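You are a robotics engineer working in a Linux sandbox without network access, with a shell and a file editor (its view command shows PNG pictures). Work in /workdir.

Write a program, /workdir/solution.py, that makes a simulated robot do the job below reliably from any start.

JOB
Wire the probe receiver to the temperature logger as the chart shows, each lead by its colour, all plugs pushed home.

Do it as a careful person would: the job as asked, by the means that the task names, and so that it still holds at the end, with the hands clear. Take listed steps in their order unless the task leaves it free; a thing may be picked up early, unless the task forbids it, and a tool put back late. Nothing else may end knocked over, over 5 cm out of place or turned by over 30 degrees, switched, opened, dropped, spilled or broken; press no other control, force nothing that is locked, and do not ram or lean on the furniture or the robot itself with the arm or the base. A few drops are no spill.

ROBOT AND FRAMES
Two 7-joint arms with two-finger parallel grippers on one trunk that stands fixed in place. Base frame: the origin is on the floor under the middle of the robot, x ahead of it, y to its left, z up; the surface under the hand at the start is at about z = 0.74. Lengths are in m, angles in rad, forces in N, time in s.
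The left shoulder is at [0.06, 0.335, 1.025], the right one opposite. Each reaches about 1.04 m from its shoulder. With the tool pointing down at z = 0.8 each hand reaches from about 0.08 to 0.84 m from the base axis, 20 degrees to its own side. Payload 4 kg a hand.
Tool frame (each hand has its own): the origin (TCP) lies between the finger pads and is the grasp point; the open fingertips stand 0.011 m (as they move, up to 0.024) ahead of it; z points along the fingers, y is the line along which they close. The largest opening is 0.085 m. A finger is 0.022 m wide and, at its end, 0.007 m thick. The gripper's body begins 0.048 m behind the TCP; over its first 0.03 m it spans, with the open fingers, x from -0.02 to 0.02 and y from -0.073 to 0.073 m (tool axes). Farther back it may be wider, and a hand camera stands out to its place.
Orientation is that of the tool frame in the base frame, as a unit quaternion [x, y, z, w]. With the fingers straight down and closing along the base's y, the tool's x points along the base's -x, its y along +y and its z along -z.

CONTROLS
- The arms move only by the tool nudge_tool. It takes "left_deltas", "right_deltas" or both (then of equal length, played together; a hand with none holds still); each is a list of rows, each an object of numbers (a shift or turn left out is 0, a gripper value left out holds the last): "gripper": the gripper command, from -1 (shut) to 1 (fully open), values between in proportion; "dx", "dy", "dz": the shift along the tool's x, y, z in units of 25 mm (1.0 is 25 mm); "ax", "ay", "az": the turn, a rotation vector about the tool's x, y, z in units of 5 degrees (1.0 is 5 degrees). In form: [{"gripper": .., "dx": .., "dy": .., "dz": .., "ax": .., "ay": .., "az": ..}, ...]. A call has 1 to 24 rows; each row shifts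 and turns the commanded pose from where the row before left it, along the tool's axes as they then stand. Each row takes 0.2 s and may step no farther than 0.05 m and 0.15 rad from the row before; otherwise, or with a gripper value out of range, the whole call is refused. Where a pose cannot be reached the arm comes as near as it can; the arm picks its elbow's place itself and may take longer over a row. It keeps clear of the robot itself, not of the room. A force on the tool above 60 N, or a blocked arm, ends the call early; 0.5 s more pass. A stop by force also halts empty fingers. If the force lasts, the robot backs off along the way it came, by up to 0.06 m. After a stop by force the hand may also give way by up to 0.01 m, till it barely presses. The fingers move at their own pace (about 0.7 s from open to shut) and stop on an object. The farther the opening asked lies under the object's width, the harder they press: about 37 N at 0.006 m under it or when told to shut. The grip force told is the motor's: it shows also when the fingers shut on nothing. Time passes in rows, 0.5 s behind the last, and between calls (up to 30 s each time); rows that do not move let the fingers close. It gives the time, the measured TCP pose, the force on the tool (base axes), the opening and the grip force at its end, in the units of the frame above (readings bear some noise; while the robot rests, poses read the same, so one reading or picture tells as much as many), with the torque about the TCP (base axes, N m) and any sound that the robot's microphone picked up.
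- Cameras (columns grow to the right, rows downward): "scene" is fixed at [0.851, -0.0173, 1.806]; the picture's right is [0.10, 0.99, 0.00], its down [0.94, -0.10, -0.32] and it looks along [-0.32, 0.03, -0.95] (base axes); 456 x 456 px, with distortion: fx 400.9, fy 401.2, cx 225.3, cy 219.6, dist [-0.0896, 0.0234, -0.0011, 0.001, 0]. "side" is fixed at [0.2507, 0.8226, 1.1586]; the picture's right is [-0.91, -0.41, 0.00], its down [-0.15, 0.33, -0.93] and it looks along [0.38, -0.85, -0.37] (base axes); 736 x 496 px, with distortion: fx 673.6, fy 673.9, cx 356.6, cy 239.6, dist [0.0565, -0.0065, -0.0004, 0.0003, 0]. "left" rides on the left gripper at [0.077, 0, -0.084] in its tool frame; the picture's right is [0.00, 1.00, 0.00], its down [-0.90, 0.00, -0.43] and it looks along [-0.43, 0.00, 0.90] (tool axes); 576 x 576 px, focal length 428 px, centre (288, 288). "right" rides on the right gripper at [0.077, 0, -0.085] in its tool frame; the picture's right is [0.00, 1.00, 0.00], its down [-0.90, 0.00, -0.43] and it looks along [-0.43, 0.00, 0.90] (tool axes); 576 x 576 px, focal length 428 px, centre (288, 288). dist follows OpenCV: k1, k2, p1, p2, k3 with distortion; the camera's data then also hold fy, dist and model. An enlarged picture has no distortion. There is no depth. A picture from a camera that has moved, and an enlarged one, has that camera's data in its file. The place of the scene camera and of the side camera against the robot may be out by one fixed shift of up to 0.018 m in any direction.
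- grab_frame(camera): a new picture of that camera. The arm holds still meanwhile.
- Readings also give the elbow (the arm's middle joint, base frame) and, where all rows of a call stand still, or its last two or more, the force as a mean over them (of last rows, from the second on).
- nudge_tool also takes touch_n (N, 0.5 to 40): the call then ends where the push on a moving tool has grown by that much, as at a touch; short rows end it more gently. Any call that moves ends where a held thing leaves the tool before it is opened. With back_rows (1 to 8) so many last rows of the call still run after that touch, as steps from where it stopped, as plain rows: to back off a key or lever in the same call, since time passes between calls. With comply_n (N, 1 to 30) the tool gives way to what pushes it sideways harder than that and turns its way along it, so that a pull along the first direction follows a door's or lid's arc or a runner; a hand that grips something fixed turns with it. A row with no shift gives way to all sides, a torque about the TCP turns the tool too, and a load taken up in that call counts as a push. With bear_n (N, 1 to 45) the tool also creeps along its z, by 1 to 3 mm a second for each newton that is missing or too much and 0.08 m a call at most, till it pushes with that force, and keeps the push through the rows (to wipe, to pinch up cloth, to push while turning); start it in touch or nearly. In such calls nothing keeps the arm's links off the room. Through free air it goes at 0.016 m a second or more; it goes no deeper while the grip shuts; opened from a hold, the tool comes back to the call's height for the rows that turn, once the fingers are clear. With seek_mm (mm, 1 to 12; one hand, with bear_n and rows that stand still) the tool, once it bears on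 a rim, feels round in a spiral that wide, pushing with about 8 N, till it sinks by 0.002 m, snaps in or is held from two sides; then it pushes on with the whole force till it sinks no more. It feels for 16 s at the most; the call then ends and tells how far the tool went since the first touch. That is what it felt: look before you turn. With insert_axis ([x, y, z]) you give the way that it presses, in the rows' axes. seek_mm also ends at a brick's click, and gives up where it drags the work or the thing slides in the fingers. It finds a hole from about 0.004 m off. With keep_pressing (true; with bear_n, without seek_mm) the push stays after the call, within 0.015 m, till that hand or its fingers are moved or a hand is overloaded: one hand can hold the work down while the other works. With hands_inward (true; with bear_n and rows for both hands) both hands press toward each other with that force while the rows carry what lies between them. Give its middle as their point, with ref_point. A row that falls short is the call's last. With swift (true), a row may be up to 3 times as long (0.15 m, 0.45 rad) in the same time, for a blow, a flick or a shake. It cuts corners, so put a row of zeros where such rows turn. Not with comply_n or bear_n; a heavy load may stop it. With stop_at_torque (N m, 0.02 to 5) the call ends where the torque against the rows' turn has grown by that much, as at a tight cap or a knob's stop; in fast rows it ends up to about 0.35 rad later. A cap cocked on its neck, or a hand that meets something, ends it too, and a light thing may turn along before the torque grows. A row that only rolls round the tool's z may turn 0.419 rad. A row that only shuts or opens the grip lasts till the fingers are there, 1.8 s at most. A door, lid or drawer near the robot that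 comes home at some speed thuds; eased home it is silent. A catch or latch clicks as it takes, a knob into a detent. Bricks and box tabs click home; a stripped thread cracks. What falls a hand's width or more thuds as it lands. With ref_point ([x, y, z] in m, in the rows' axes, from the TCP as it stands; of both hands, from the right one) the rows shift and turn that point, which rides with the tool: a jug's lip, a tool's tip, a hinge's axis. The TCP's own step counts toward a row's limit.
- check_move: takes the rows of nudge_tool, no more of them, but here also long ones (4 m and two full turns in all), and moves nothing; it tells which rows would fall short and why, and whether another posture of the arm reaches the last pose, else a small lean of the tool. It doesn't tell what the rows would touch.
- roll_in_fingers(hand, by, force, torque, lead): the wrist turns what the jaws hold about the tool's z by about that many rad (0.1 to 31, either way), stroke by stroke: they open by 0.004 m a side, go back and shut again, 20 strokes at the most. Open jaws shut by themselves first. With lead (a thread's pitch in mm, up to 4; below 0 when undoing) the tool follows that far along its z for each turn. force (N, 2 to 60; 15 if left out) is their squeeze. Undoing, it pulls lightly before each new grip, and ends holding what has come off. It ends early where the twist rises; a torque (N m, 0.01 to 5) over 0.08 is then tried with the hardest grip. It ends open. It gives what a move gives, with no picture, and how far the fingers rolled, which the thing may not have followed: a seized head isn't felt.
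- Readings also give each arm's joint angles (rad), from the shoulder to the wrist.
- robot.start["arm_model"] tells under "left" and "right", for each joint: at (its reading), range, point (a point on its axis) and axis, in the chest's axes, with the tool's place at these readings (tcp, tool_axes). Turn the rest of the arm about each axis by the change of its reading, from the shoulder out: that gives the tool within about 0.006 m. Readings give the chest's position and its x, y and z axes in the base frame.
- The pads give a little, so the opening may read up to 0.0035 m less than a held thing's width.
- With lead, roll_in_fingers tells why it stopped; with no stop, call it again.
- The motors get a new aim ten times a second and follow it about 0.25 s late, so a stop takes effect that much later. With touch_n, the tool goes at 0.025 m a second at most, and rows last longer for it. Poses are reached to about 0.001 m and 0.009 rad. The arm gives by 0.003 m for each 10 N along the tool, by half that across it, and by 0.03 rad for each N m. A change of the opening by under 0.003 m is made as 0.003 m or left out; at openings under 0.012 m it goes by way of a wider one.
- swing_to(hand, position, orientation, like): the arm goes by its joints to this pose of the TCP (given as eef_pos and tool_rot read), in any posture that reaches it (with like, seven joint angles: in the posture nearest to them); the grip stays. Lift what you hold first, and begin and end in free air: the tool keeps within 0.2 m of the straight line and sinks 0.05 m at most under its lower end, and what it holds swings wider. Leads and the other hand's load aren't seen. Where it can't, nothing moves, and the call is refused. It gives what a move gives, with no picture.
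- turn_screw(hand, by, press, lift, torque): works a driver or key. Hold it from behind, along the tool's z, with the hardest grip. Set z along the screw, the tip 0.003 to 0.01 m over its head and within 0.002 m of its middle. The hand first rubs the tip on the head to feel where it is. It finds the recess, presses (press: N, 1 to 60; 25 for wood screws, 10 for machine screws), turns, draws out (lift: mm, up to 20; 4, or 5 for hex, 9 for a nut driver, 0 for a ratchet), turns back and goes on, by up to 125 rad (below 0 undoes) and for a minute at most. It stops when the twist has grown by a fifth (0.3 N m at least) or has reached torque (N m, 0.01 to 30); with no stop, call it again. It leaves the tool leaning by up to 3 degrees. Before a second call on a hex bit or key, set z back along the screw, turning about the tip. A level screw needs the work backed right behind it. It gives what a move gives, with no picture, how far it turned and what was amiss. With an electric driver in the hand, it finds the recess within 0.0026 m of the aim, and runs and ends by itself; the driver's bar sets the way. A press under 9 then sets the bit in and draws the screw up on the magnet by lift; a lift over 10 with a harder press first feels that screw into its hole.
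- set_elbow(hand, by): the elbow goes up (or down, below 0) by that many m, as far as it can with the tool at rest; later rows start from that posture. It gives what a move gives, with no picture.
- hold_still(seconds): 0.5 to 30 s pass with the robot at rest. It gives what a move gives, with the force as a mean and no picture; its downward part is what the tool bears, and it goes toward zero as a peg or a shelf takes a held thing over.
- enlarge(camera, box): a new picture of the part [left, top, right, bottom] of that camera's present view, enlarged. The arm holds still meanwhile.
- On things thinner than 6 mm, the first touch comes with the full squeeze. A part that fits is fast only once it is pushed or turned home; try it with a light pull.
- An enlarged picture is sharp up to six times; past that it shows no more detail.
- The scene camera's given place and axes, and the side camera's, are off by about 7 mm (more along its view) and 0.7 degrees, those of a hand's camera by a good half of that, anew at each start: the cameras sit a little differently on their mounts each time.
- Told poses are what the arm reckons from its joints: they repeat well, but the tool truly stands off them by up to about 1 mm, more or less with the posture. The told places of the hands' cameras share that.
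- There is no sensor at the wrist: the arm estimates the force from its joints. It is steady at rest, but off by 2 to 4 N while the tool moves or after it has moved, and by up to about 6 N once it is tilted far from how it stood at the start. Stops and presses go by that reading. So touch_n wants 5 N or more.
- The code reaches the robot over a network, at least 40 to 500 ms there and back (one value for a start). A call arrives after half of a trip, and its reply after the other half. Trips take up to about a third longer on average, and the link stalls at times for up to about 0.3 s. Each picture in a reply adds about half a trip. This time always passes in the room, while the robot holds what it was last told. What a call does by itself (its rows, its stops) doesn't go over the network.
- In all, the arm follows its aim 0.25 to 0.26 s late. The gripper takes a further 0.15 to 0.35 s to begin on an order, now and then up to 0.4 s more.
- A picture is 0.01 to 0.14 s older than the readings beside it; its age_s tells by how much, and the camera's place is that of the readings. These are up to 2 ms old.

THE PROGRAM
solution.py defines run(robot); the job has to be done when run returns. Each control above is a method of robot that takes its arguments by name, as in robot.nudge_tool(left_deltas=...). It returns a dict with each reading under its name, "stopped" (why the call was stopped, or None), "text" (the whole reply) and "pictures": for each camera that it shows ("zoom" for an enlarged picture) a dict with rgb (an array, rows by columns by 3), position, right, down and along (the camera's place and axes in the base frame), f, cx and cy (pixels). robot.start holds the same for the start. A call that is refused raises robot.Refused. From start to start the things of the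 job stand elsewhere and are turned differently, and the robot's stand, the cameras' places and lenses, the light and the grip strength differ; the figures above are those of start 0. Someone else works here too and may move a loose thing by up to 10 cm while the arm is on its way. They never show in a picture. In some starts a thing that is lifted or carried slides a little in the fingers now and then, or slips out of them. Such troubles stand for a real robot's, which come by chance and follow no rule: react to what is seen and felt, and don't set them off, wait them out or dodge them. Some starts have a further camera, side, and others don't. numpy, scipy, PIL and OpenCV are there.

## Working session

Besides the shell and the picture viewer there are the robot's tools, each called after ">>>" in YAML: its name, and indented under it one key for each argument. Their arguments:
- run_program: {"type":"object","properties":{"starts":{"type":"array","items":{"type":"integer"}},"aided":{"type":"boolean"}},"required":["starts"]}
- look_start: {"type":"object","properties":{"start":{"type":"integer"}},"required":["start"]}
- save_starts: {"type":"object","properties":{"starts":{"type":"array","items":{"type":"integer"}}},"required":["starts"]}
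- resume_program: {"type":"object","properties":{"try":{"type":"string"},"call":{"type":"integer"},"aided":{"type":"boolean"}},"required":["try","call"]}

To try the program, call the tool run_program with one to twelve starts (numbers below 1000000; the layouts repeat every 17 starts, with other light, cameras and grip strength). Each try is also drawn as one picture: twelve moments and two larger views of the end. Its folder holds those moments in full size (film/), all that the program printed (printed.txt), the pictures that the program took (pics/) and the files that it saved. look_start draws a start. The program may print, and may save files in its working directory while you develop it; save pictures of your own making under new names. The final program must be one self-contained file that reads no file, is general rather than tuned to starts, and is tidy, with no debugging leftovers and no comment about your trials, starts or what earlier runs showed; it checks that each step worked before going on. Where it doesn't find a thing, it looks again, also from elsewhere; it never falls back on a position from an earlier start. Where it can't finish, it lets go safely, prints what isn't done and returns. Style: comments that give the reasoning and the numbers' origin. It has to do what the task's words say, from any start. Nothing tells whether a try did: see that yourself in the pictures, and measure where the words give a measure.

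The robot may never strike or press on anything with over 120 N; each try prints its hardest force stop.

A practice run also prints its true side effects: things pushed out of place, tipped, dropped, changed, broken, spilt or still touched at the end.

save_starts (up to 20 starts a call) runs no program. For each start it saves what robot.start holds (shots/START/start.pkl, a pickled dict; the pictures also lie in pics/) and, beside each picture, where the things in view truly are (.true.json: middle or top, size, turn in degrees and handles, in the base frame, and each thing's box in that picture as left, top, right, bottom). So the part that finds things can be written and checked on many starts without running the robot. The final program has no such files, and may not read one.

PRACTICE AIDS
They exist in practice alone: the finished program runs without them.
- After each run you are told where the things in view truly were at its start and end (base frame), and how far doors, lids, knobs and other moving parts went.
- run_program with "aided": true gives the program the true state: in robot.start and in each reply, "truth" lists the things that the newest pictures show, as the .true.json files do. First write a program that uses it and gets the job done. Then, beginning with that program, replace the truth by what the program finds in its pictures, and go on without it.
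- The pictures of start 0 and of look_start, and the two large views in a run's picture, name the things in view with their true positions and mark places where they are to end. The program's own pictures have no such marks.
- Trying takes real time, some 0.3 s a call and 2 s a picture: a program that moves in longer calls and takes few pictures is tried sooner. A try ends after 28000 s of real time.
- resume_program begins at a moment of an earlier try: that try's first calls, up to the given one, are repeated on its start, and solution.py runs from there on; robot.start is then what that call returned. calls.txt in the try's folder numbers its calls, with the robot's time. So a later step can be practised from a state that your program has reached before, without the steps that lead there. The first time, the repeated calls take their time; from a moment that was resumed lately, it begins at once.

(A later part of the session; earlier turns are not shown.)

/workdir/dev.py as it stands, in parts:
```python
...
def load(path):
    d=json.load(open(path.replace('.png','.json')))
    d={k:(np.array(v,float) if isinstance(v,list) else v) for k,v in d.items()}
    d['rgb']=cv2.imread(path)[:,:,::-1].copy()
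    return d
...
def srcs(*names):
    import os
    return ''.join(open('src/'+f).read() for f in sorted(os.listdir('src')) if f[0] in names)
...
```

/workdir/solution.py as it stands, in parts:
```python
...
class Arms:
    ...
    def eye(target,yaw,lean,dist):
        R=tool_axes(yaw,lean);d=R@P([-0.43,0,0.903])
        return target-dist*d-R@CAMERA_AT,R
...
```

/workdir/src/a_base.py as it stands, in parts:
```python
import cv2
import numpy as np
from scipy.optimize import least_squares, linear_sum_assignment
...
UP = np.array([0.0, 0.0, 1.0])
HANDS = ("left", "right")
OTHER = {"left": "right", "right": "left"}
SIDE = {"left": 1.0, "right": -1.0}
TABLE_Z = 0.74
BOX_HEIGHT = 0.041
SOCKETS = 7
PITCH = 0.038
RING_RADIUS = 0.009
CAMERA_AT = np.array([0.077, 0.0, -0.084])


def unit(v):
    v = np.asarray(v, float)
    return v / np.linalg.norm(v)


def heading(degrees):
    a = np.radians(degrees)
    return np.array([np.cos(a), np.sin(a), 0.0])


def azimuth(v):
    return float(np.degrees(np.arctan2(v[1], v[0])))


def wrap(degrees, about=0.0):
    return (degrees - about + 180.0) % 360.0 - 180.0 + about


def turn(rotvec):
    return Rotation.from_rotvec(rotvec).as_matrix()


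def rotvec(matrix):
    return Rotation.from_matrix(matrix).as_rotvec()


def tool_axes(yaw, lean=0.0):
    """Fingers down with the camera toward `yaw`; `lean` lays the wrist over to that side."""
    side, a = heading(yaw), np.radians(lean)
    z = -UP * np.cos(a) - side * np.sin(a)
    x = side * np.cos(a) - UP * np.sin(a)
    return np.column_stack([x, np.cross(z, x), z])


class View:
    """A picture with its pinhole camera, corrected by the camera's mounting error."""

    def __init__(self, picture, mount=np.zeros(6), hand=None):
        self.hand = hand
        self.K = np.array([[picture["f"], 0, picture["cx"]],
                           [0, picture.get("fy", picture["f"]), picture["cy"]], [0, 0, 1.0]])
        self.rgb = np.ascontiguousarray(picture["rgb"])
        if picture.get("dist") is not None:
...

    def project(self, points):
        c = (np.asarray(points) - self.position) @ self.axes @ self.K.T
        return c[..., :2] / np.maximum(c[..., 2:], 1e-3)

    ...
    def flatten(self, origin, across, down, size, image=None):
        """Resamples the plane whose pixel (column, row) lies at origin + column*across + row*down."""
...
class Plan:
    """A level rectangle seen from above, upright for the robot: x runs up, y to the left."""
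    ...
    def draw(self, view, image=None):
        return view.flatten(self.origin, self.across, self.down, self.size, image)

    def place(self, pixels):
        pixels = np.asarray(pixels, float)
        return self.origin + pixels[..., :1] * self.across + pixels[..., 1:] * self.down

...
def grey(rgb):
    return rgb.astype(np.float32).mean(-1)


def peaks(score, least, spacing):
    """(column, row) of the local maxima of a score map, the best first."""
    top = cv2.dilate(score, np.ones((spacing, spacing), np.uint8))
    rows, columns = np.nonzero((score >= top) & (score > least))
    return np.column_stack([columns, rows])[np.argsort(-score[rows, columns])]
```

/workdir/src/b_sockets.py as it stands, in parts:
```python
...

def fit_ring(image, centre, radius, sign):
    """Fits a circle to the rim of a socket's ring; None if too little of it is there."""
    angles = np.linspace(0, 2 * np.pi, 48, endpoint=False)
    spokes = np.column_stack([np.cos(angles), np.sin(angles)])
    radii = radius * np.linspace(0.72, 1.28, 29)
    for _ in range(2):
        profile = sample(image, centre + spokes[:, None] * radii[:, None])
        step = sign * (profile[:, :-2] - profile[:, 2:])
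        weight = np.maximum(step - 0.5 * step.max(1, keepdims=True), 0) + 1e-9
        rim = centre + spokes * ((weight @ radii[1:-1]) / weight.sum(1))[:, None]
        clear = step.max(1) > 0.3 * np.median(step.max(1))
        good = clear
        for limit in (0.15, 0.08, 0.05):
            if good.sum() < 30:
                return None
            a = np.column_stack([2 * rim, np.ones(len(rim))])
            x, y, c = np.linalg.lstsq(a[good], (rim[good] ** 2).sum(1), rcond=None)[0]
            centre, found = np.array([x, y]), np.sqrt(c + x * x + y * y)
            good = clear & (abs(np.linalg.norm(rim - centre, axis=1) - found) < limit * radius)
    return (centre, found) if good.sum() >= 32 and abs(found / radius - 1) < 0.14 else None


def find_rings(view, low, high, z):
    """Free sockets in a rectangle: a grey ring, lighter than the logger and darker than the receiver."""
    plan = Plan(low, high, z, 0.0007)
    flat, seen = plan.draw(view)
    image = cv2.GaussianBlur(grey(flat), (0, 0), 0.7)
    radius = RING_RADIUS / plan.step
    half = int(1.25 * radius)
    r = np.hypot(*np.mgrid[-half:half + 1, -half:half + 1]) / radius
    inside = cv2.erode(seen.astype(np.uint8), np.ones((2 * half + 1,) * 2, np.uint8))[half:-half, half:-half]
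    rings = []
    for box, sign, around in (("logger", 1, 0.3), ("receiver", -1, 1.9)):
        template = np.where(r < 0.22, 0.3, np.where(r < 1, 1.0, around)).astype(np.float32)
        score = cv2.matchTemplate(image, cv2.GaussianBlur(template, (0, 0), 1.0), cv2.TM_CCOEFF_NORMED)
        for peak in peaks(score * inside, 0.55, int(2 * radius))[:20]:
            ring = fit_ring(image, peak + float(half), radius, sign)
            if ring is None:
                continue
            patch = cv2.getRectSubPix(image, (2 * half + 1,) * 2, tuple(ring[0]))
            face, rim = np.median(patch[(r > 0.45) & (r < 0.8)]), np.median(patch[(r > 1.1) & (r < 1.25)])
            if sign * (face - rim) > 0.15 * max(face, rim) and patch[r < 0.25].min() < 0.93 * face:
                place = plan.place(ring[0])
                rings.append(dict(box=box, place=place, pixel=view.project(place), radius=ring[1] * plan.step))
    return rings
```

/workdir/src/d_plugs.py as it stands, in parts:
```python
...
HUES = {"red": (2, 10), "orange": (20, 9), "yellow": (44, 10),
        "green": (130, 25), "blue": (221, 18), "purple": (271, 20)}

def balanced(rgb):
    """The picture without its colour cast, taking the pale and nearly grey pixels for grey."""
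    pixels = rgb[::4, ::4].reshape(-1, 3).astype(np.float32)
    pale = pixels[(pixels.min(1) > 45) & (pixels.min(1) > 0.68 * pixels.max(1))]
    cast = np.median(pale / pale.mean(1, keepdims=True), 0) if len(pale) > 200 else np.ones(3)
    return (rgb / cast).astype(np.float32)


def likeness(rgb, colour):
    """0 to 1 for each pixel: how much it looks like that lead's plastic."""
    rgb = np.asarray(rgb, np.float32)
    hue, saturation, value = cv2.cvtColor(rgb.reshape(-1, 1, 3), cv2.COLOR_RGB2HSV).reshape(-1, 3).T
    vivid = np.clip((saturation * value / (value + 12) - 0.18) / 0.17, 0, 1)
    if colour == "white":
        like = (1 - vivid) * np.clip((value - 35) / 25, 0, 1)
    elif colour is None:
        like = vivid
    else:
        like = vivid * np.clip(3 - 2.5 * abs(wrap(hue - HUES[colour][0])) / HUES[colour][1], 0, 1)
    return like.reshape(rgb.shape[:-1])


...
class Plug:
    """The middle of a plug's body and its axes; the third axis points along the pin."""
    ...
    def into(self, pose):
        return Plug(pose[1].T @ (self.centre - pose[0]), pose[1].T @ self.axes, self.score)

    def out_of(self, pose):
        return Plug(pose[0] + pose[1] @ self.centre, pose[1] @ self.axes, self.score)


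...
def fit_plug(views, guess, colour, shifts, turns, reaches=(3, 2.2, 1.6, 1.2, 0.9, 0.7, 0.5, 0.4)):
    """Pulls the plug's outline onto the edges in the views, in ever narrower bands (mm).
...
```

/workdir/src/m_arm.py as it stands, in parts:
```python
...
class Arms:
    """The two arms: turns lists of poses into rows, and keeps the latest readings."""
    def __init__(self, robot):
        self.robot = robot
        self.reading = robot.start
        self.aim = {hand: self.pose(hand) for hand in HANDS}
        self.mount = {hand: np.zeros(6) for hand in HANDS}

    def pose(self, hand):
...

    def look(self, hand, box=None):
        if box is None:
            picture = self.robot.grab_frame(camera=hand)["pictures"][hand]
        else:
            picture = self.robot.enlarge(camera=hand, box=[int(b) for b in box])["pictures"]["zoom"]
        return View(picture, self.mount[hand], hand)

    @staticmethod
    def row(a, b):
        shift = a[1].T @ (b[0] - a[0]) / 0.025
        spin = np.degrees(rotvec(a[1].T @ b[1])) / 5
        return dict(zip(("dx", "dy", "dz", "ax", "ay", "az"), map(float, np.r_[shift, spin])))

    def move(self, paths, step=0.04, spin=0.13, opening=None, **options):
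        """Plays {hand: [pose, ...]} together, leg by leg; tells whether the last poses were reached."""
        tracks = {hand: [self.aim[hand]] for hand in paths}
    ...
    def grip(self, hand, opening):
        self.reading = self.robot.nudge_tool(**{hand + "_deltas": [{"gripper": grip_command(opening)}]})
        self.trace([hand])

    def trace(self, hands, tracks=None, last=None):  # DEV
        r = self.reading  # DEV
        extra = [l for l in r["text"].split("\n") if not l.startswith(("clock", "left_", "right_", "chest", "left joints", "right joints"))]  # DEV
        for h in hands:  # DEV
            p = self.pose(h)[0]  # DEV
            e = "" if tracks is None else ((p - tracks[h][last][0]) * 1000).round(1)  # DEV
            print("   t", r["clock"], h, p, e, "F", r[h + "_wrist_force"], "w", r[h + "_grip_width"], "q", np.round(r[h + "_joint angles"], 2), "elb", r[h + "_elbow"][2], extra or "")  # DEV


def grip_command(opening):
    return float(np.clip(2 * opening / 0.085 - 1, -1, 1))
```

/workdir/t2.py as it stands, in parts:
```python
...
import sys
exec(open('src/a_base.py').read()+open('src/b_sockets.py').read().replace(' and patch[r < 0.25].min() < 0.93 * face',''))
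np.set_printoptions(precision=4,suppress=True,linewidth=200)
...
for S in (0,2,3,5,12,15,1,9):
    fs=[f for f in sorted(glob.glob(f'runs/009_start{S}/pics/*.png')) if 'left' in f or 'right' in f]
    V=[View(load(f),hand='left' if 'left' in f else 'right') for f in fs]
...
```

View /workdir/v/a.png

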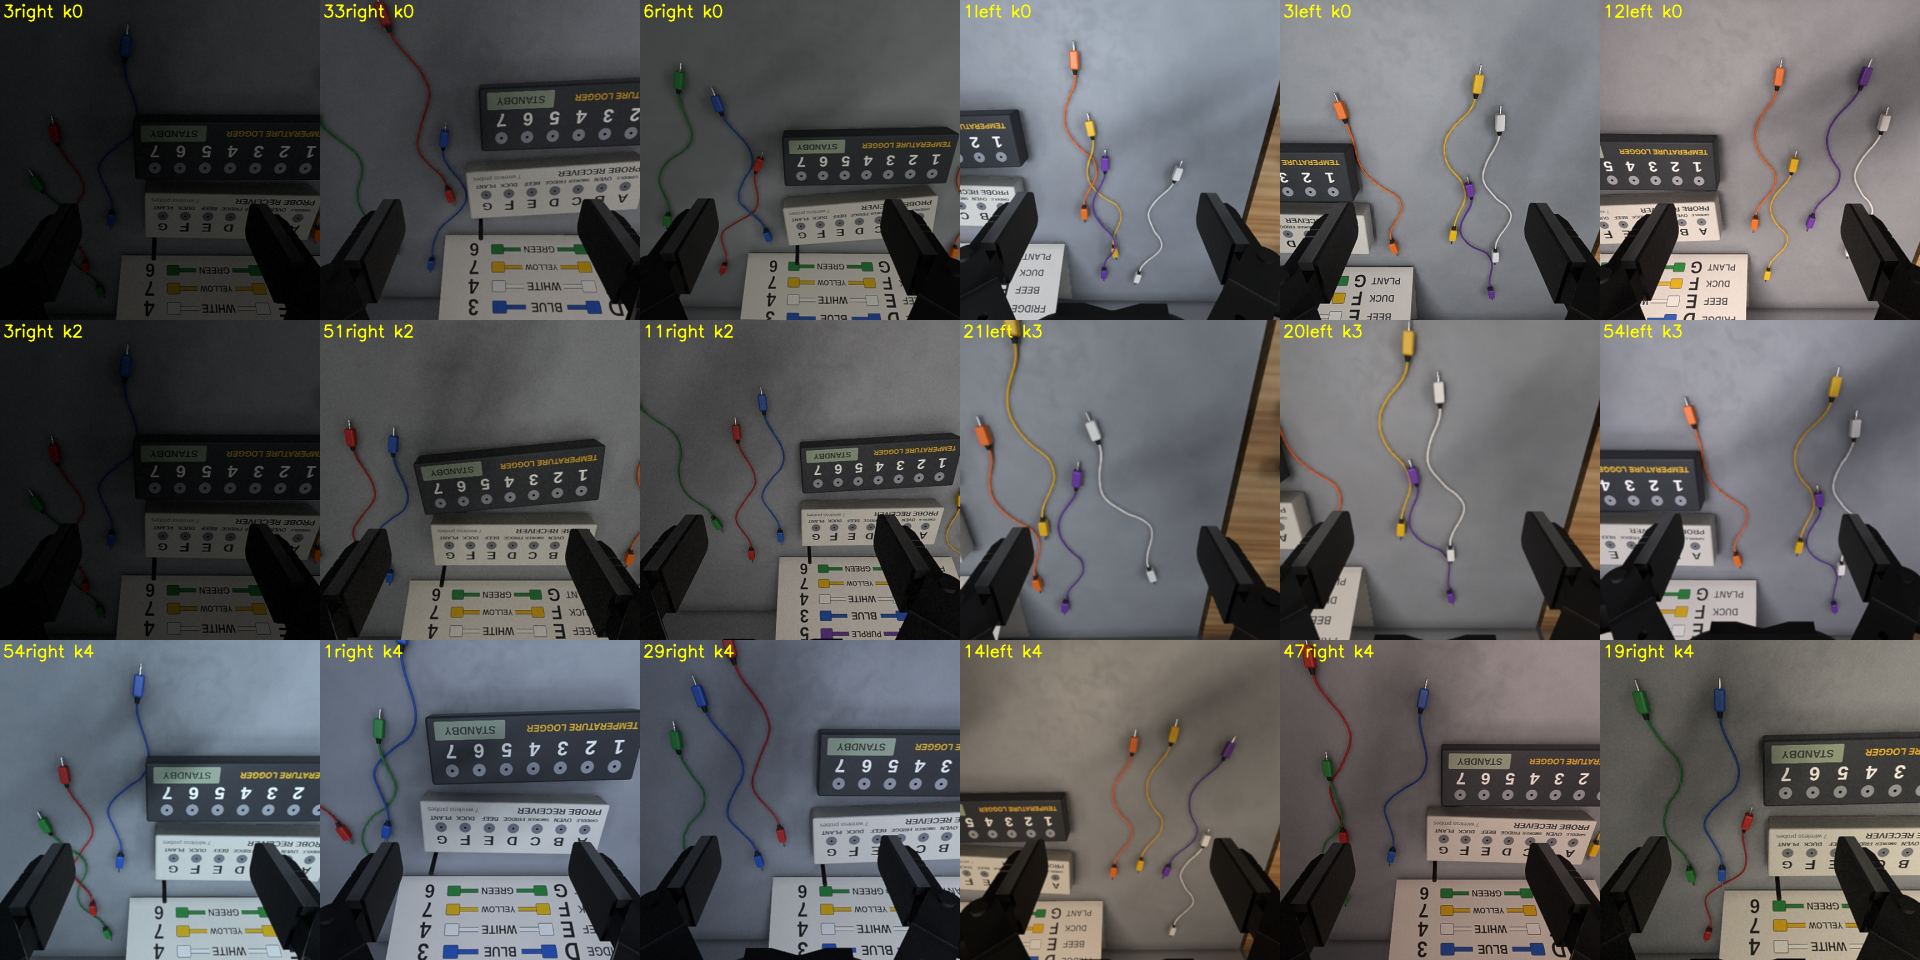

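```bash
cd /workdir && python - <<'EOF'
s=open('src/a_base.py').read()
a=s.index('class View:');b=s.index('    def project')
s=s[:a]+'''class Camera:
    """What is learnt about a hand's camera: its colour gain and its mounting error (shift, then turn)."""

    def __init__(self, picture):
        # The upper half of a hand's first picture is mostly grey table, which is scaled to 110.
        self.gain = 110 / np.maximum(np.median(picture["rgb"][:300].reshape(-1, 3), 0), 1)
        self.mount = np.zeros(6)


class View:
    """A picture, freed of its camera's colour cast, with the pinhole model that goes with it."""

    def __init__(self, picture, camera):
        self.camera = camera
        self.rgb = (picture["rgb"] * camera.gain).astype(np.float32)
        self.size = np.array(self.rgb.shape[1::-1])
        # The told centre counts from the picture's corner, OpenCV from the first pixel's middle.
        self.K = np.array([[picture["f"], 0, picture["cx"] - 0.5], [0, picture["f"], picture["cy"] - 0.5], [0, 0, 1]])
        u, _, vt = np.linalg.svd(np.column_stack([picture[k] for k in ("right", "down", "along")]))
        self.told = np.asarray(picture["position"], float), u @ vt
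        self.blurred = {}
        self.correct()

    def correct(self):
        position, axes = self.told
        self.position = position + axes @ self.camera.mount[:3]
        self.axes = axes @ turn(self.camera.mount[3:])

    def image(self, step):
        """The picture smoothed for sampling every `step` pixels."""
        level = max(0, int(round(2 * np.log2(2 * step))))
        if level not in self.blurred:
            self.blurred[level] = cv2.GaussianBlur(self.rgb, (0, 0), 0.5 * 2 ** (level / 2))
        return self.blurred[level]

'''+s[b:]
open('src/a_base.py','w').write(s)
s=open('src/d_plugs.py').read()
a=s.index('def balanced');b=s.index('def likeness')
s=s[:a]+s[b:]
open('src/d_plugs.py','w').write(s)
s=open('src/b_sockets.py').read()
s=s.replace(''' and patch[r < 0.25].min() < 0.93 * face:''',''' and abs(patch[r < 0.25] / face - 1).max() > 0.07:''')
s=s.replace('''rings.append(dict(box=box, place=place, pixel=view.project(place), radius=ring[1] * plan.step))''','''rings.append(Ring(box, view, view.project(place), place))''')
s=s.replace('''def fit_ring''','''Ring = namedtuple("Ring", "box view pixel place")


def fit_ring''',1)
s+='''

class Row:
    """A box's row of sockets, counted from the robot's left; `yaw` points across it, away from the robot."""

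    def __init__(self, x, y, z, yaw):
        self.centre, self.yaw = np.array([x, y, z]), yaw
        self.ahead, self.left = heading(yaw), heading(yaw + 90)
        self.sockets = self.centre + PITCH * ((SOCKETS - 1) / 2 - np.arange(SOCKETS))[:, None] * self.left

    def nearest(self, place):
        gaps = np.linalg.norm(self.sockets[:, :2] - place[:2], axis=1)
        return int(gaps.argmin()), gaps.min()


def whole_row(rings):
    """The row through the most rings, provided that both its end sockets are among them."""
    best, most = None, SOCKETS - 2
    for a in rings:
        for b in rings:
            span = a.place - b.place
            if span[1] > 0 and abs(np.linalg.norm(span) - PITCH * (SOCKETS - 1)) < 0.4 * PITCH:
                row = Row(*(a.place + b.place) / 2, azimuth(span) - 90)
                count = len({k for k, gap in (row.nearest(ring.place) for ring in rings) if gap < 0.008})
                if count > most:
                    best, most = row, count
    return best


def adjust(rings, rows, cameras):
    """Fits the rows and the cameras' mounting errors to all sightings of the rings; gives the new rows."""
    rings = [(ring, *rows[ring.box].nearest(ring.place)) for ring in rings]
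    rings = [(ring, k) for ring, k, gap in rings if gap < 0.4 * PITCH]
    views = {ring.view for ring, _ in rings}
    count = 6 * len(cameras)

    def apply(x):
        for camera, mount in zip(cameras, x[:count].reshape(-1, 6)):
            camera.mount = mount.copy()
        for view in views:
            view.correct()
        return {box: Row(*values) for box, values in zip(rows, x[count:].reshape(-1, 4))}

    def misses(x):
        fitted = apply(x)
        pixels = [ring.view.project(fitted[ring.box].sockets[k]) - ring.pixel for ring, k in rings]
        # A ring is placed to half a pixel; a mount is off by about 4 mm and 0.4 degrees.
        return np.r_[np.ravel(pixels) / 0.5, x[:count] / np.tile([0.004] * 3 + [0.007] * 3, len(cameras))]

    first = np.concatenate([camera.mount for camera in cameras] + [[*r.centre, r.yaw] for r in rows.values()])
    return apply(least_squares(misses, first, loss="soft_l1", x_scale="jac").x)
'''
open('src/b_sockets.py','w').write(s)
s=open('src/a_base.py').read()
s=s.replace('import cv2\n','from collections import namedtuple\n\nimport cv2\n',1)
open('src/a_base.py','w').write(s)
EOF
cat > src/e_chart.py <<'EOF'


# ---------------------------------------------------------------- the chart

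def glyph(cell):
    """The dark mark in the middle of a cell, stretched to a standard size and normalised; None if there is none."""
    paper, ink = np.percentile(cell, [80, 3])
    if ink > 0.75 * paper:
        return None
    darkness = np.clip((paper - cell) / (paper - ink), 0, 1).astype(np.float32)
    count, _, stats, centres = cv2.connectedComponentsWithStats((darkness > 0.5).astype(np.uint8))
    off_centre = np.linalg.norm(centres / cell.shape[::-1] - 0.5, axis=1)
    left, top, width, height, _ = stats[1 + np.argmax((stats[:, 4] * np.exp(-(off_centre / 0.25) ** 2))[1:])]
    mark = cv2.resize(darkness[top:top + height, left:left + width], (16, 20), interpolation=cv2.INTER_AREA)
    mark = cv2.GaussianBlur(mark, (0, 0), 0.8)
    return (mark - mark.mean()).ravel() / (np.linalg.norm(mark - mark.mean()) + 1e-6)


def socket_labels(view, row, box):
    """The mark beside each socket: dark letters behind the receiver's, light digits before the logger's."""
    step, marks = 0.0005, []
    for socket in row.sockets:
        corner = socket + (0.038 if box == "receiver" else -0.010) * row.ahead + 0.016 * row.left
        cell = grey(view.flatten(corner, -step * row.left, -step * row.ahead, (64, 56))[0])
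        marks.append(glyph(cell if box == "receiver" else cell.max() + cell.min() - cell))
    return marks


def chart_icons(image):
    """{colour: (left icon, right icon)}: the pairs of coloured plugs that stand in two columns on paper."""
    pairs = []
    for colour in HUES:
        blobs = cv2.morphologyEx((likeness(image, colour) > 0.5).astype(np.uint8), cv2.MORPH_OPEN, np.ones((11, 11)))
        _, _, stats, centres = cv2.connectedComponentsWithStats(blobs)
        centres = [c for c, s in zip(centres[1:], stats[1:]) if s[4] < 1200]
        pairs += [(colour, np.array([a, b])) for a in centres for b in centres
                  if 100 < b[0] - a[0] < 220 and abs(b[1] - a[1]) < 0.25 * (b[0] - a[0])]
    groups = [{colour: other for colour, other in pairs if abs(other - pair)[:, 0].max() < 25} for _, pair in pairs]
    return max(groups, key=len, default={})


def chart_lines(view, receiver):
    """[(colour, letter, digit)] for the chart's lines. The white line is any line without a coloured icon."""
    # Near enough to size the icons: the chart leans back by 30 degrees, 0.15 m behind the receiver's sockets.
    rise = np.array([np.sin(np.pi / 6), 0, np.cos(np.pi / 6)])
    corner = np.array([receiver.centre[0] + 0.15, receiver.centre[1] + 0.35, TABLE_Z]) + 0.4 * rise
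    image = view.flatten(corner, np.array([0, -0.001, 0]), -0.001 * rise, (700, 460))[0]
    icons = chart_icons(image)
    if len(icons) < len(HUES):
        return []
    heights = np.array([pair[:, 1].mean() for pair in icons.values()])
    gaps = np.diff(np.sort(heights))
    lines = np.r_[0, np.cumsum(np.rint(gaps / np.median(gaps)))][heights.argsort().argsort()].astype(int)
    # Redrawn with lines 60 px apart and the icons at 200 and 500, the letters stand at 128 and the digits at 578.
    grid = np.array([[(200, 120 + 60 * k), (500, 120 + 60 * k)] for k in lines], float)
    warp = cv2.findHomography(np.reshape(list(icons.values()), (-1, 2)), grid.reshape(-1, 2))[0]
    page = cv2.warpPerspective(grey(image), warp, (700, 240 + 60 * lines.max()))
    names = dict(zip(lines, icons))
    blank = [k for k in range(lines.max()) if k not in names] or [-1, lines.max() + 1]
    return [(names.get(k, "white"), *(glyph(page[88 + 60 * k:152 + 60 * k, x - 32:x + 32]) for x in (128, 578)))
            for k in [*names, *blank]]


def read_chart(lines, labels):
    """{colour: {box: socket}} by matching the chart's marks with the boxes' labels; None if it is not clear."""
    colours = sorted({line[0] for line in lines})
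    if len(colours) != SOCKETS:
        return None
    wiring = {colour: {} for colour in colours}
    for column, box in enumerate(("receiver", "logger"), 1):
        match = np.zeros((SOCKETS, SOCKETS))
        for line in lines:
            for marks in labels[box]:
                found = [0 if mark is None or line[column] is None else mark @ line[column] for mark in marks]
                k = colours.index(line[0])
                match[k] = np.maximum(match[k], found)
        # One hidden mark does no harm: it gets the socket that is left over.
        _, sockets = linear_sum_assignment(-match)
        clear = (match.argmax(1) == sockets) & (match.max(1) > 0.75)
        if clear.sum() < SOCKETS - 1:
            return None
        for colour, socket in zip(colours, sockets):
            wiring[colour][box] = int(socket)
    return wiring
EOF
cat > t4.py <<'EOF'
from dev import *
import time
exec(srcs('a','b','d','e').replace("        # One hidden","        print('   ',box,np.sort(match,1)[:,-1].round(2),np.sort(match,1)[:,-2].round(2))\n        # One hidden"))
np.set_printoptions(precision=4,suppress=True,linewidth=200)
for S in (0,2,3,5,12,15,1,9):
    t=time.time()
    fs=[f for f in sorted(glob.glob(f'runs/009_start{S}/pics/*.png')) if 'left' in f or 'right' in f]
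    C={h:Camera(load(f'runs/009_start{S}/pics/000_{h}.png')) for h in HANDS}
    V=[View(load(f),C['left' if 'left' in f else 'right']) for f in fs]
    rings=[r for v in V for r in find_rings(v,(0.45,-0.3),(0.85,0.3),0.781)]
    R=[v for v,f in zip(V,fs) if 'right' in f]
    rows={b:whole_row([r for r in rings if r.box==b and r.view is R[1]]) for b in ('logger','receiver')}
    rows=adjust(rings,rows,list(C.values()))
    print(S,len(rings),[(r.centre,round(r.yaw,1)) for r in rows.values()],C['right'].mount*1000,time.time()-t)
    for v in V:v.correct()
    labels={b:[socket_labels(v,rows[b],b) for v in R[4:6]] for b in rows}
    lines=chart_lines(R[2],rows['receiver'])+chart_lines(R[3],rows['receiver'])
    w=read_chart(lines,labels)
    print('   ',len(lines),w and {c:(d['receiver'],d['logger']+1) for c,d in w.items()})
EOF
python t4.py
```

```text
0 165 [(array([ 0.5602, -0.0597,  0.7818]), np.float64(5.8)), (array([ 0.6595, -0.0496,  0.782 ]), np.float64(-0.0))] [-1.5287  0.8642  4.0034  6.4263 -2.7431 -0.4079] 1.294050693511963
    receiver [1.   1.   0.99 0.99 0.99 0.99 0.99] [0.68 0.8  0.69 0.82 0.08 0.71 0.7 ]
    logger [0.99 0.46 0.99 0.98 0.99 0.98 0.99] [0.54 0.34 0.42 0.73 0.56 0.22 0.5 ]
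    14 {'blue': (3, 3), 'green': (6, 6), 'orange': (1, 1), 'purple': (2, 5), 'red': (0, 2), 'white': (4, 4), 'yellow': (5, 7)}
2 159 [(array([ 0.5619, -0.0429,  0.7819]), np.float64(1.6)), (array([ 0.6681, -0.0338,  0.7818]), np.float64(0.5))] [ 1.0424  1.0136  3.3197  0.2774 -2.9673 -3.2779] 1.2356946468353271
    receiver [0.99 0.99 0.99 0.99 0.99 0.99 0.99] [0.7  0.81 0.69 0.81 0.07 0.74 0.7 ]
    logger [0.37 0.31 1.   0.35 0.99 0.99 0.99] [0.37 0.17 0.41 0.27 0.56 0.15 0.52]
    14 None
3 163 [(array([ 0.6169, -0.0239,  0.7817]), np.float64(-0.2)), (array([ 0.71  , -0.0115,  0.7813]), np.float64(-1.2))] [-0.5393 -0.7436 -1.3588 -0.8916 -7.4011  1.1333] 1.172544002532959
    receiver [1.   0.99 0.99 0.98 0.99 1.   1.  ] [0.7  0.8  0.7  0.81 0.1  0.7  0.69]
    logger [0.98 0.96 0.99 0.98 0.99 0.99 0.99] [0.61 0.74 0.41 0.69 0.56 0.17 0.47]
    14 {'blue': (3, 3), 'green': (6, 6), 'orange': (1, 1), 'purple': (2, 5), 'red': (0, 2), 'white': (4, 4), 'yellow': (5, 7)}Traceback (most recent call last):
  File "/workdir/t4.py", line 13, in <module>
    rows=adjust(rings,rows,list(C.values()))
  File "<string>", line 236, in adjust
AttributeError: 'NoneType' object has no attribute 'nearest'
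```

```bash
cd /workdir && cat >> src/d_plugs.py <<'EOF'


def plug_spots(flat, seen, colour, step, angles, boot_at):
    """Likely plugs in a picture to scale, the best first: (pixel, direction of the pin in the picture)."""
    ground = cv2.medianBlur(np.clip(grey(flat), 1, 255).astype(np.uint8), 2 * int(0.03 / step) + 1)
    like = likeness(flat, colour) * seen
    if colour == "white":
        like *= np.clip((grey(flat) / ground - 0.98) / 0.15, 0, 1)
    dark = np.clip((0.6 - flat.max(-1) / ground) / 0.25, 0, 1) * seen
    half = int(0.026 / step)
    rows, columns = step * np.mgrid[-half:half + 1, -half:half + 1]

    def mean(image, mask):
        return cv2.filter2D(image.astype(np.float32), -1, (mask / mask.sum()).astype(np.float32))

    scores, directions = [], np.column_stack([np.cos(np.radians(angles)), np.sin(np.radians(angles))])
    for c, s in directions:
        along, across = c * columns + s * rows, abs(c * rows - s * columns)
        body = mean(like, (abs(along) < 0.012) & (across < 0.0055))
        flanks = mean(like, (abs(along) < 0.012) & (abs(across - 0.0125) < 0.002))
        boot = mean(dark, (abs(along + boot_at) < 0.003) & (across < 0.0025))
        shadow = mean(dark, (abs(along + boot_at) < 0.006) & (abs(across - 0.009) < 0.002))
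        scores.append(body - 0.6 * flanks + 0.6 * (boot - shadow))
    best = np.argmax(scores, 0)
    return [(peak, directions[best[peak[1], peak[0]]])
            for peak in peaks(np.max(scores, 0), 0.4, 2 * int(0.008 / step) + 1)[:10]]


def fit_lying(view, guess, colour):
    """A plug that lies on one of its faces, on the table or propped a little by a cord."""
    shifts = np.diag(1 / np.array([0.005, 0.005, 0.001]))
    turns = np.array([UP / 0.2, guess.axis / 0.05, np.cross(UP, guess.axis) / 0.04])
    return fit_plug([view], guess, colour, shifts, turns)


def lying_plugs(view, colour, low, high):
    """The plugs of that colour that lie in a rectangle of the table."""
    plan = Plan(low, high, TABLE_Z + 0.010, 0.0015)
    plugs = []
    for pixel, (c, s) in plug_spots(*plan.draw(view), colour, plan.step, np.arange(0, 360, 15), 0.019):
        guess = Plug.along(plan.place(pixel) - 0.003 * UP, c * plan.across + s * plan.down, UP)
        plugs.append(fit_lying(view, guess, colour))
    return sorted(plugs, key=lambda plug: -plug.score)


def hanging_guesses(view, colour, expected):
    """Poses, each fitted to this one view, for a plug that hangs pin down near the expected place."""
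    ray = unit(expected - view.position)
    across, step = unit(np.cross(ray, UP)), 0.001
    down = np.cross(ray, across)
    corner = expected - 0.1 * across - 0.1 * down
    flat, seen = view.flatten(corner, step * across, step * down, (200, 200))
    guesses = []
    for pixel, (c, s) in plug_spots(flat, seen, colour, step, np.arange(50, 131, 10), 0.0165)[:4]:
        spot = corner + step * (pixel[0] * across + pixel[1] * down)
        axis = c * abs(down[2]) * across - s * UP
        for scale in (0.87, 1.0, 1.15):
            for roll in (0, 30, 60):
                guess = Plug.along(view.position + scale * (spot - view.position), axis, heading(azimuth(ray) + roll))
                guesses.append(fit_plug([view], guess, colour, np.eye(3) / 0.02, np.eye(3) / 0.25))
    return sorted(guesses, key=lambda plug: -plug.score)


def fit_hanging(views, guess, colour):
    """The best fit to all the views, from starts spread along the first view's ray and round the plug's axis."""
    ray = unit(guess.centre - views[0].position)
    starts = [Plug.along(guess.centre + depth * ray, unit(guess.axis - UP), heading(roll))
              for depth in (-0.016, -0.008, 0, 0.008, 0.016) for roll in (0, 30, 60)]
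    fits = [fit_plug(views, start, colour, np.eye(3) / 0.02, np.eye(3) / 0.3, (4, 3, 2.2, 1.6, 1.2, 0.9)) for start in starts]
    best = max(fits, key=lambda plug: plug.score)
    starts = [Plug(best.centre, best.axes @ turn(np.radians(roll) * UP)) for roll in (0, 22, 45, 68)]
    fits = [fit_plug(views, start, colour, np.eye(3) / 0.02, np.eye(3) / 0.3, FINE) for start in starts]
    return max(fits, key=lambda plug: plug.score)


FINE = (1.6, 1.2, 0.9, 0.7, 0.5, 0.4, 0.3, 0.25, 0.2)


def fit_held(view, pose, guess, colour):
    """A plug between the pads, in the tool's frame: it can only have slid or turned in the pads' plane."""
    shifts = (pose[1] / [0.006, 0.0007, 0.006]).T
    turns = (pose[1] / [0.03, 0.2, 0.03]).T
    fits = []
    for slide in (-0.005, 0, 0.005):
        for tilt in (-0.2, 0, 0.2):
            start = Plug(guess.centre + slide * guess.axis, turn([0, tilt, 0]) @ guess.axes).out_of(pose)
            fits.append(fit_plug([view], start, colour, shifts, turns, (3, 2.2) + FINE))
    return max(fits, key=lambda plug: plug.score).into(pose)
EOF
python - <<'EOF'
s=open('/workdir/src/m_arm.py').read()
s=s.replace('''        self.mount = {hand: np.zeros(6) for hand in HANDS}
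''','''        self.cameras = {hand: Camera(robot.start["pictures"][hand]) for hand in HANDS}
''')
a=s.index('    def look(');b=s.index('    @staticmethod')
s=s[:a]+'''    def look(self, hand, at=None, radius=0.04):
        """A picture from a hand's camera; with `at`, an enlarged one of a ball round that place."""
        if at is None:
            reply = self.robot.grab_frame(camera=hand)
            self.truth(reply)  # DEV
            return View(reply["pictures"][hand], self.cameras[hand])
        position, axes = self.pose(hand)
        x, y, z = CAMERA_AXES.T @ (axes.T @ (at - position) - CAMERA_AT)
        half = int(np.clip(FOCAL * radius / z, 48, 288))
        middle = np.clip(288 + FOCAL * np.array([x, y]) / z, half, 576 - half).astype(int)
        reply = self.robot.enlarge(camera=hand, box=[*map(int, middle - half), *map(int, middle + half)])
        self.truth(reply)  # DEV
        return View(reply["pictures"]["zoom"], self.cameras[hand])

    def truth(self, reply):  # DEV
        self.last_truth = reply.get("truth")  # DEV

    def swing(self, hand, pose, like):
        """Goes to a pose by the joints, ending in the posture nearest to `like`."""
        self.reading = self.robot.swing_to(hand=hand, position=[float(v) for v in pose[0]], like=like,
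                                           orientation=[float(v) for v in Rotation.from_matrix(pose[1]).as_quat()])
        self.aim[hand] = self.pose(hand)
        self.trace([hand])

'''+s[b:]
a=s.index('    def trace(');b=s.index('def grip_command')
s=s[:a]+'''    def trace(self, hands, tracks=None, last=None):  # DEV
        r = self.reading  # DEV
        extra = [l for l in r["text"].split("\\n") if not l.startswith(("clock", "left_", "right_", "chest", "left joints", "right joints"))]  # DEV
        for h in hands:  # DEV
            p = self.pose(h)[0]  # DEV
            e = "" if tracks is None else ((p - tracks[h][last][0]) * 1000).round(1)  # DEV
            log("   t", r["clock"], h, p, e, "F", r[h + "_wrist_force"], "w", r[h + "_grip_width"], "q", np.round(r[h + "_joint angles"], 2), "elb", r[h + "_elbow"][2], extra or "")  # DEV


'''+s[b:]
open('/workdir/src/m_arm.py','w').write(s)
s=open('/workdir/src/a_base.py').read()
s=s.replace('''CAMERA_AT = np.array([0.077, 0.0, -0.084])
''','''CAMERA_AT = np.array([0.077, 0.0, -0.084])
CAMERA_AXES = np.array([[0, 1, 0], [-0.903, 0, -0.43], [-0.43, 0, 0.903]]).T
FOCAL = 428
np.set_printoptions(precision=4, suppress=True, linewidth=220)  # DEV


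def log(*a):  # DEV
    print(*a, file=open("trace.txt", "a"))  # DEV
''')
open('/workdir/src/a_base.py','w').write(s)
EOF
cat > src/n_job.py <<'EOF'


LEAN = 40
HEADING = {"left": 90, "right": 180}
BOX = {"left": "receiver", "right": "logger"}
POSTURE = [0, 0.62, 0, 1.0, 0, 1.35, 0]
SHOULDER = np.array([0.06, 0.335, 1.025])
HOLD = (0.0145, 0.009)


class Trouble(Exception):
    pass


def eye_pose(target, yaw, lean, distance):
    axes = tool_axes(yaw, lean)
    return target - axes @ (CAMERA_AT + distance * CAMERA_AXES[:, 2]), axes


def hold_pose(plug, yaw):
    a = plug.axis
    side = unit(heading(yaw) - a * (a @ heading(yaw)))
    c, s = np.cos(np.radians(LEAN)), np.sin(np.radians(LEAN))
    x, z = c * side + s * a, c * a - s * side
    return plug.centre - HOLD[0] * a + HOLD[1] * side, np.column_stack([x, np.cross(z, x), z])


def shifted(pose, by):
    return pose[0] + by, pose[1]


def hang(held, axes):
    """From the TCP to the tip of the plug that hangs from a held one."""
    plug = held.out_of((np.zeros(3), axes))
    bend = np.arccos(plug.axis[2]) / 2
    out = unit(-plug.axis * [1, 1, 0] + 1e-3 * axes[:, 2] * [1, 1, 0])
    return plug.centre - 0.022 * plug.axis + 0.04 * np.sin(bend) * out - (0.327 - 0.04 * (1 - np.cos(bend))) * UP


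class Job:
    def __init__(self, robot):
        self.robot, self.arms = robot, Arms(robot)
        self.held = {}

    def go(self, paths, **options):
        if not self.arms.move(paths, **options):
            raise Trouble("move stopped")

    def overview(self, hand):
        return eye_pose(np.array([0.62, 0.31 * SIDE[hand], TABLE_Z]), 0, -10, 0.42)

    def survey(self):
        arms = self.arms
        z = TABLE_Z + BOX_HEIGHT
        views = [View(self.robot.start["pictures"][hand], arms.cameras[hand]) for hand in HANDS]
        rings = [ring for view in views for ring in find_rings(view, (0.4, -0.35), (0.85, 0.35), z)]
        middle = np.median([ring.place for ring in rings], 0) if len(rings) > 6 else np.array([0.62, 0, z])
        for hand in HANDS:
            arms.swing(hand, self.overview(hand), POSTURE)
        self.overviews = {hand: arms.look(hand) for hand in HANDS}

        def sight(hand, pose):
            arms.move({hand: [pose]})
            view = arms.look(hand)
            rings.extend(find_rings(view, middle[:2] - (0.15, 0.28), middle[:2] + (0.15, 0.28), z))
            return view

        tops = [sight("left", eye_pose(middle, 0, -10, 0.32))]
        rows = {box: whole_row([ring for ring in rings if ring.box == box]) for box in BOX.values()}
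        middle = (rows["logger"].centre + rows["receiver"].centre) / 2
        tops.append(sight("left", eye_pose(middle, 90, 0, 0.30)))
        sight("left", eye_pose(middle, 90, LEAN, 0.24))
        self.go({"left": [self.overview("left")]})
        tops.append(sight("right", eye_pose(middle, 20, -10, 0.32)))
        tops.append(sight("right", eye_pose(middle, 100, 0, 0.30)))
        sight("right", eye_pose(middle, 180, 0, 0.30))
        charts = [sight("right", (middle + [-0.09, y, 0.18], tool_axes(180, LEAN + 3))) for y in (0.0, -0.07)]
        sight("right", eye_pose(middle, 180, LEAN, 0.24))
        self.rows = adjust(rings, rows, list(arms.cameras.values()))
        for view in tops + charts + list(self.overviews.values()):
            view.correct()
        labels = {box: [socket_labels(view, row, box) for view in tops] for box, row in self.rows.items()}
        self.wiring = read_chart([line for view in charts for line in chart_lines(view, self.rows["receiver"])], labels)
        log("ROWS", [(r.centre, r.yaw) for r in self.rows.values()], "MOUNT", [c.mount.tolist() for c in arms.cameras.values()])
        log(self.wiring)
        logger = self.rows["logger"]
        self.station = np.array([max(0.40, logger.centre[0] - 0.165), np.clip(logger.centre[1], -0.02, 0.03), TABLE_Z])
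        self.go({"right": [eye_pose(middle - [0.05, 0.15, 0], 100, 0, 0.36), self.overview("right")]})

    def show(self, what, plug, colour):
        t = [x for x in self.arms.last_truth or [] if x["name"] == colour + " plug"]
        t = min(t, key=lambda x: np.linalg.norm(x["centre"] - plug.centre), default=None)
        mid = plug.centre + 0.003 * plug.axis
        log(what, colour, plug.centre, plug.axis, "tilt %.1f roll %.0f score %.2f" % (np.degrees(np.arccos(-plug.axis[2])), azimuth(plug.axes[:, 0]) % 90, plug.score),
            t and ("TRUE", ((mid - t["centre"]) * 1000).round(1), t["yaw"], t.get("tilt")))

    def pick(self, colour):
        arms = self.arms
        region = lambda hand: ((0.3, min(0, 0.6 * SIDE[hand])), (1.0, max(0, 0.6 * SIDE[hand])))
        hand = max(HANDS, key=lambda h: max([p.score for p in lying_plugs(self.overviews[h], colour, *region(h))], default=0))
        self.go({h: [self.overview(h)] for h in HANDS}, opening=0.085)
        plugs = lying_plugs(arms.look(hand), colour, *region(hand))
        for p in plugs:
            self.show("LYING", p, colour)
        plug = min([p for p in plugs[:2] if p.score > 0.6], key=lambda p: p.centre[0])
        yaw = wrap(2 * azimuth(plug.axis)) / 2
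        self.go({hand: [(plug.centre + 0.10 * UP, tool_axes(yaw))]}, opening=0.045)
        plug = fit_lying(arms.look(hand, plug.centre), plug, colour)
        self.show("CLOSE", plug, colour)
        yaw = wrap(2 * azimuth(plug.axis)) / 2
        pose = np.r_[plug.centre[:2], TABLE_Z + 0.029], tool_axes(yaw)
        self.go({hand: [shifted(pose, 0.025 * UP)]}, opening=0.028)
        self.go({hand: [pose]}, step=0.005, touch_n=10)
        arms.grip(hand, 0)
        if abs(arms.width(hand) - 0.014) > 0.003:
            raise Trouble("no plug")
        self.held[hand] = plug.into(arms.pose(hand))
        axes = tool_axes(40 * SIDE[hand] * np.sign(self.held[hand].axis[0]))
        top = TABLE_Z + 0.03 - hang(self.held[hand], axes)[2]
        self.go({hand: [shifted(pose, 0.06 * UP), (np.array([min(pose[0][0], 0.56), pose[0][1], top]), pose[1])]}, step=0.025)
        self.go({hand: [(np.array([self.station[0], pose[0][1], top]), axes),
                        (self.station - hang(self.held[hand], axes) + 0.03 * UP, axes)]}, step=0.02)
        return hand, axes

    def take_hanging(self, hand, colour, axes):
        arms, holder = self.arms, OTHER[hand]
        touching = self.station - hang(self.held[holder], axes), axes
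        expected = self.station + 0.04 * UP
        looks = [eye_pose(expected, HEADING[hand] + yaw, 30, 0.24) for yaw in (-20 * SIDE[hand], 20 * SIDE[hand])]
        self.go({holder: [shifted(touching, -0.04 * UP)]}, step=0.015)
        self.go({holder: [shifted(touching, -0.02 * UP)]}, step=0.005)
        self.go({holder: [shifted(touching, 0.015 * UP)]}, step=0.0015)
        self.go({hand: [shifted(looks[0], 0.07 * heading(HEADING[hand] - 40 * SIDE[hand]) + 0.03 * UP), looks[0]]}, opening=0.085)
        first = arms.look(hand)
        guesses = hanging_guesses(first, colour, expected)
        self.show("GUESS", guesses[0], colour)
        first = arms.look(hand, guesses[0].centre)
        self.go({hand: [eye_pose(guesses[0].centre, HEADING[hand] + 20 * SIDE[hand], 30, 0.22)]})
        plug = fit_hanging([first, arms.look(hand, guesses[0].centre)], guesses[0], colour)
        self.show("HANG", plug, colour)
        log("   hang miss", plug.tip - arms.pose(holder)[0] - hang(self.held[holder], axes), "exit", -axes @ self.held[holder].axis)
        off = wrap(4 * (azimuth(plug.axes[:, 0]) - HEADING[hand])) / 4
        pose = hold_pose(plug, HEADING[hand] + np.clip(off, -35, 35))
        back = heading(azimuth(-pose[1][:, 2]))
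        self.go({hand: [shifted(pose, 0.06 * back + 0.02 * UP)]}, opening=0.04)
        self.go({hand: [shifted(pose, 0.03 * back), pose]}, step=0.015)
        arms.look(hand, plug.centre)
        self.show("BEFORE", plug, colour)
        arms.grip(hand, 0)
        if not 0.011 < arms.width(hand) < 0.022:
            raise Trouble("no plug")
        held = plug.into(arms.pose(hand))
        roll = np.pi / 4 - np.arccos(np.clip(arms.width(hand) / 0.0198, 0, 1)) if arms.width(hand) > 0.0146 else 0
        self.held[hand] = Plug.along(held.centre * [1, 0, 1], held.axis * [1, 0, 1], np.array([0, 1.0, 0]))
        self.held[hand].axes = self.held[hand].axes @ turn(roll * UP)
        self.measure_held(hand, colour)

    def measure_held(self, hand, colour):
        pose = self.arms.pose(hand)
        view = self.arms.look(hand, self.held[hand].out_of(pose).centre, 0.036)
        held = fit_held(view, pose, self.held[hand], colour)
        self.show("HELD " + hand, held.out_of(pose), colour)
        log("   in tool", held.centre, "angle %.1f" % np.degrees(np.arctan2(held.axis[0], held.axis[2])), "width", self.arms.width(hand))
        self.held[hand] = held

    def hand_over(self, first, colour):
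        arms, second = self.arms, OTHER[first]
        out = np.array([0, SIDE[first], 0])
        axes = arms.aim[first][1]
        low = self.station + 0.11 * out + 0.04 * UP, axes
        aside = self.station - 0.05 * out + 0.08 * UP, tool_axes(HEADING[second], LEAN)
        self.go({first: [shifted(low, 0.2 * UP), low], second: [aside, aside]}, step=0.025)
        arms.grip(first, 0.035)
        del self.held[first]
        self.go({first: [shifted(low, 0.03 * UP), shifted(low, 0.13 * UP + 0.12 * out)]})
        axes = tool_axes(HEADING[second], 15)
        self.go({second: [(self.station - hang(self.held[second], axes) - 0.04 * UP, axes)]}, step=0.02)
        self.take_hanging(first, colour, axes)

    def socket_pose(self, hand, colour, height):
        row = self.rows[BOX[hand]]
        socket = row.sockets[self.wiring[colour][BOX[hand]]]
        held = self.held[hand]
        lean = np.degrees(np.arctan2(held.axis[0], held.axis[2]))
        for yaw in row.yaw + HEADING[hand] + np.arange(0, 36, 5):
            axes = tool_axes(yaw, lean)
            position = socket - axes @ held.tip
            if np.linalg.norm(position + 0.08 * UP - 0.305 * axes[:, 2] - SHOULDER * [1, SIDE[hand], 1]) < 0.72:
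                break
        return position + height * UP, axes

    def plug_in(self, colour):
        arms = self.arms
        above = {hand: self.socket_pose(hand, colour, 0.08) for hand in HANDS}
        gap = above["left"][0] - above["right"][0]
        front = {"right": (self.station + [-0.02, -0.04, 0.17], above["right"][1]),
                 "left": (self.station + [0.06, 0.08, 0.17], above["left"][1])}
        self.go({hand: [(np.r_[front[hand][0][:2], (arms.aim[hand][0][2] * 3 + front[hand][0][2]) / 4], front[hand][1]),
                        front[hand]] for hand in HANDS}, step=0.025)
        self.go({hand: [(front["right"][0] + (gap * [1, 0, 0] + [0.02, 0.08, 0]) * (hand == "left"), above[hand][1]), above[hand]] for hand in HANDS}, step=0.025)
        for hand in HANDS:
            self.measure_held(hand, colour)
        self.go({hand: [self.socket_pose(hand, colour, 0.02), self.socket_pose(hand, colour, 0.002)] for hand in HANDS}, step=0.012)
        for hand in HANDS:
            arms.look(hand)
            start = arms.pose(hand)
            arms.reading = self.robot.nudge_tool(**{hand + "_deltas": [{}] * 3}, bear_n=40, seek_mm=4,
                                                 insert_axis=[float(v) for v in start[1].T @ -UP])
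            arms.trace([hand])
            arms.aim[hand] = arms.pose(hand)
            log("   went", (arms.pose(hand)[0] - start[0]) * 1000, np.degrees(rotvec(arms.pose(hand)[1] @ start[1].T)))
            self.measure_held(hand, colour)
            row = self.rows[BOX[hand]]
            log("   SEAT", (self.held[hand].out_of(arms.pose(hand)).tip - row.sockets[self.wiring[colour][BOX[hand]]]) * 1000)
        for hand in HANDS:
            arms.grip(hand, 0.026)
        self.held = {}
        self.go({hand: [shifted(arms.aim[hand], -0.04 * arms.aim[hand][1][:, 2])] for hand in HANDS}, step=0.015)
        self.go({hand: [shifted(arms.aim[hand], -0.07 * arms.aim[hand][1][:, 2])] for hand in HANDS})
        for hand in HANDS:
            arms.look(hand)
        self.go({"left": [(np.array([0.55, 0.25, 1.0]), tool_axes(80, 10))], "right": [(np.array([0.45, -0.2, 1.0]), tool_axes(110, 10))]})
        self.robot.grab_frame(camera="scene")

    def run(self):
        self.survey()
        for colour in sorted(self.wiring, key=lambda c: -self.wiring[c]["receiver"]):
            log("=====", colour)
            first, axes = self.pick(colour)
            self.take_hanging(OTHER[first], colour, axes)
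            self.hand_over(first, colour)
            self.plug_in(colour)


def run(robot):
    Job(robot).run()
EOF
cat > build.sh <<'EOF'
#!/bin/sh
cd /workdir && cat src/*.py > solution.py && python -m py_compile solution.py
EOF
chmod +x build.sh && ./build.sh && python - <<'EOF'
import pickle,numpy as np
d=pickle.load(open('/workdir/shots/0/start.pkl','rb'));m=d['arm_model']['left']
P=np.array(m['point']);print(P.round(3),m['tcp'],np.linalg.norm(P[3]-P[1]),np.linalg.norm(P[5]-P[3]),np.linalg.norm(m['tcp']-P[5]),m['range'])
EOF
```

```text
[[ 0.06   0.33  -0.128]
 [ 0.06   0.335  0.   ]
 [ 0.105  0.344  0.205]
 [ 0.148  0.34   0.412]
 [ 0.327  0.238  0.38 ]
 [ 0.419  0.189  0.364]
 [ 0.419  0.188  0.196]] [0.4194, 0.1886, 0.0541] 0.42082524876722877 0.31433685752708035 0.30950001615508843 [[-3.05433, 3.05433], [-2.19911, 2.19911], [-3.05433, 3.05433], [0.03491, 2.53073], [-3.05433, 3.05433], [-2.04204, 2.04204], [-3.05433, 3.05433]]
```

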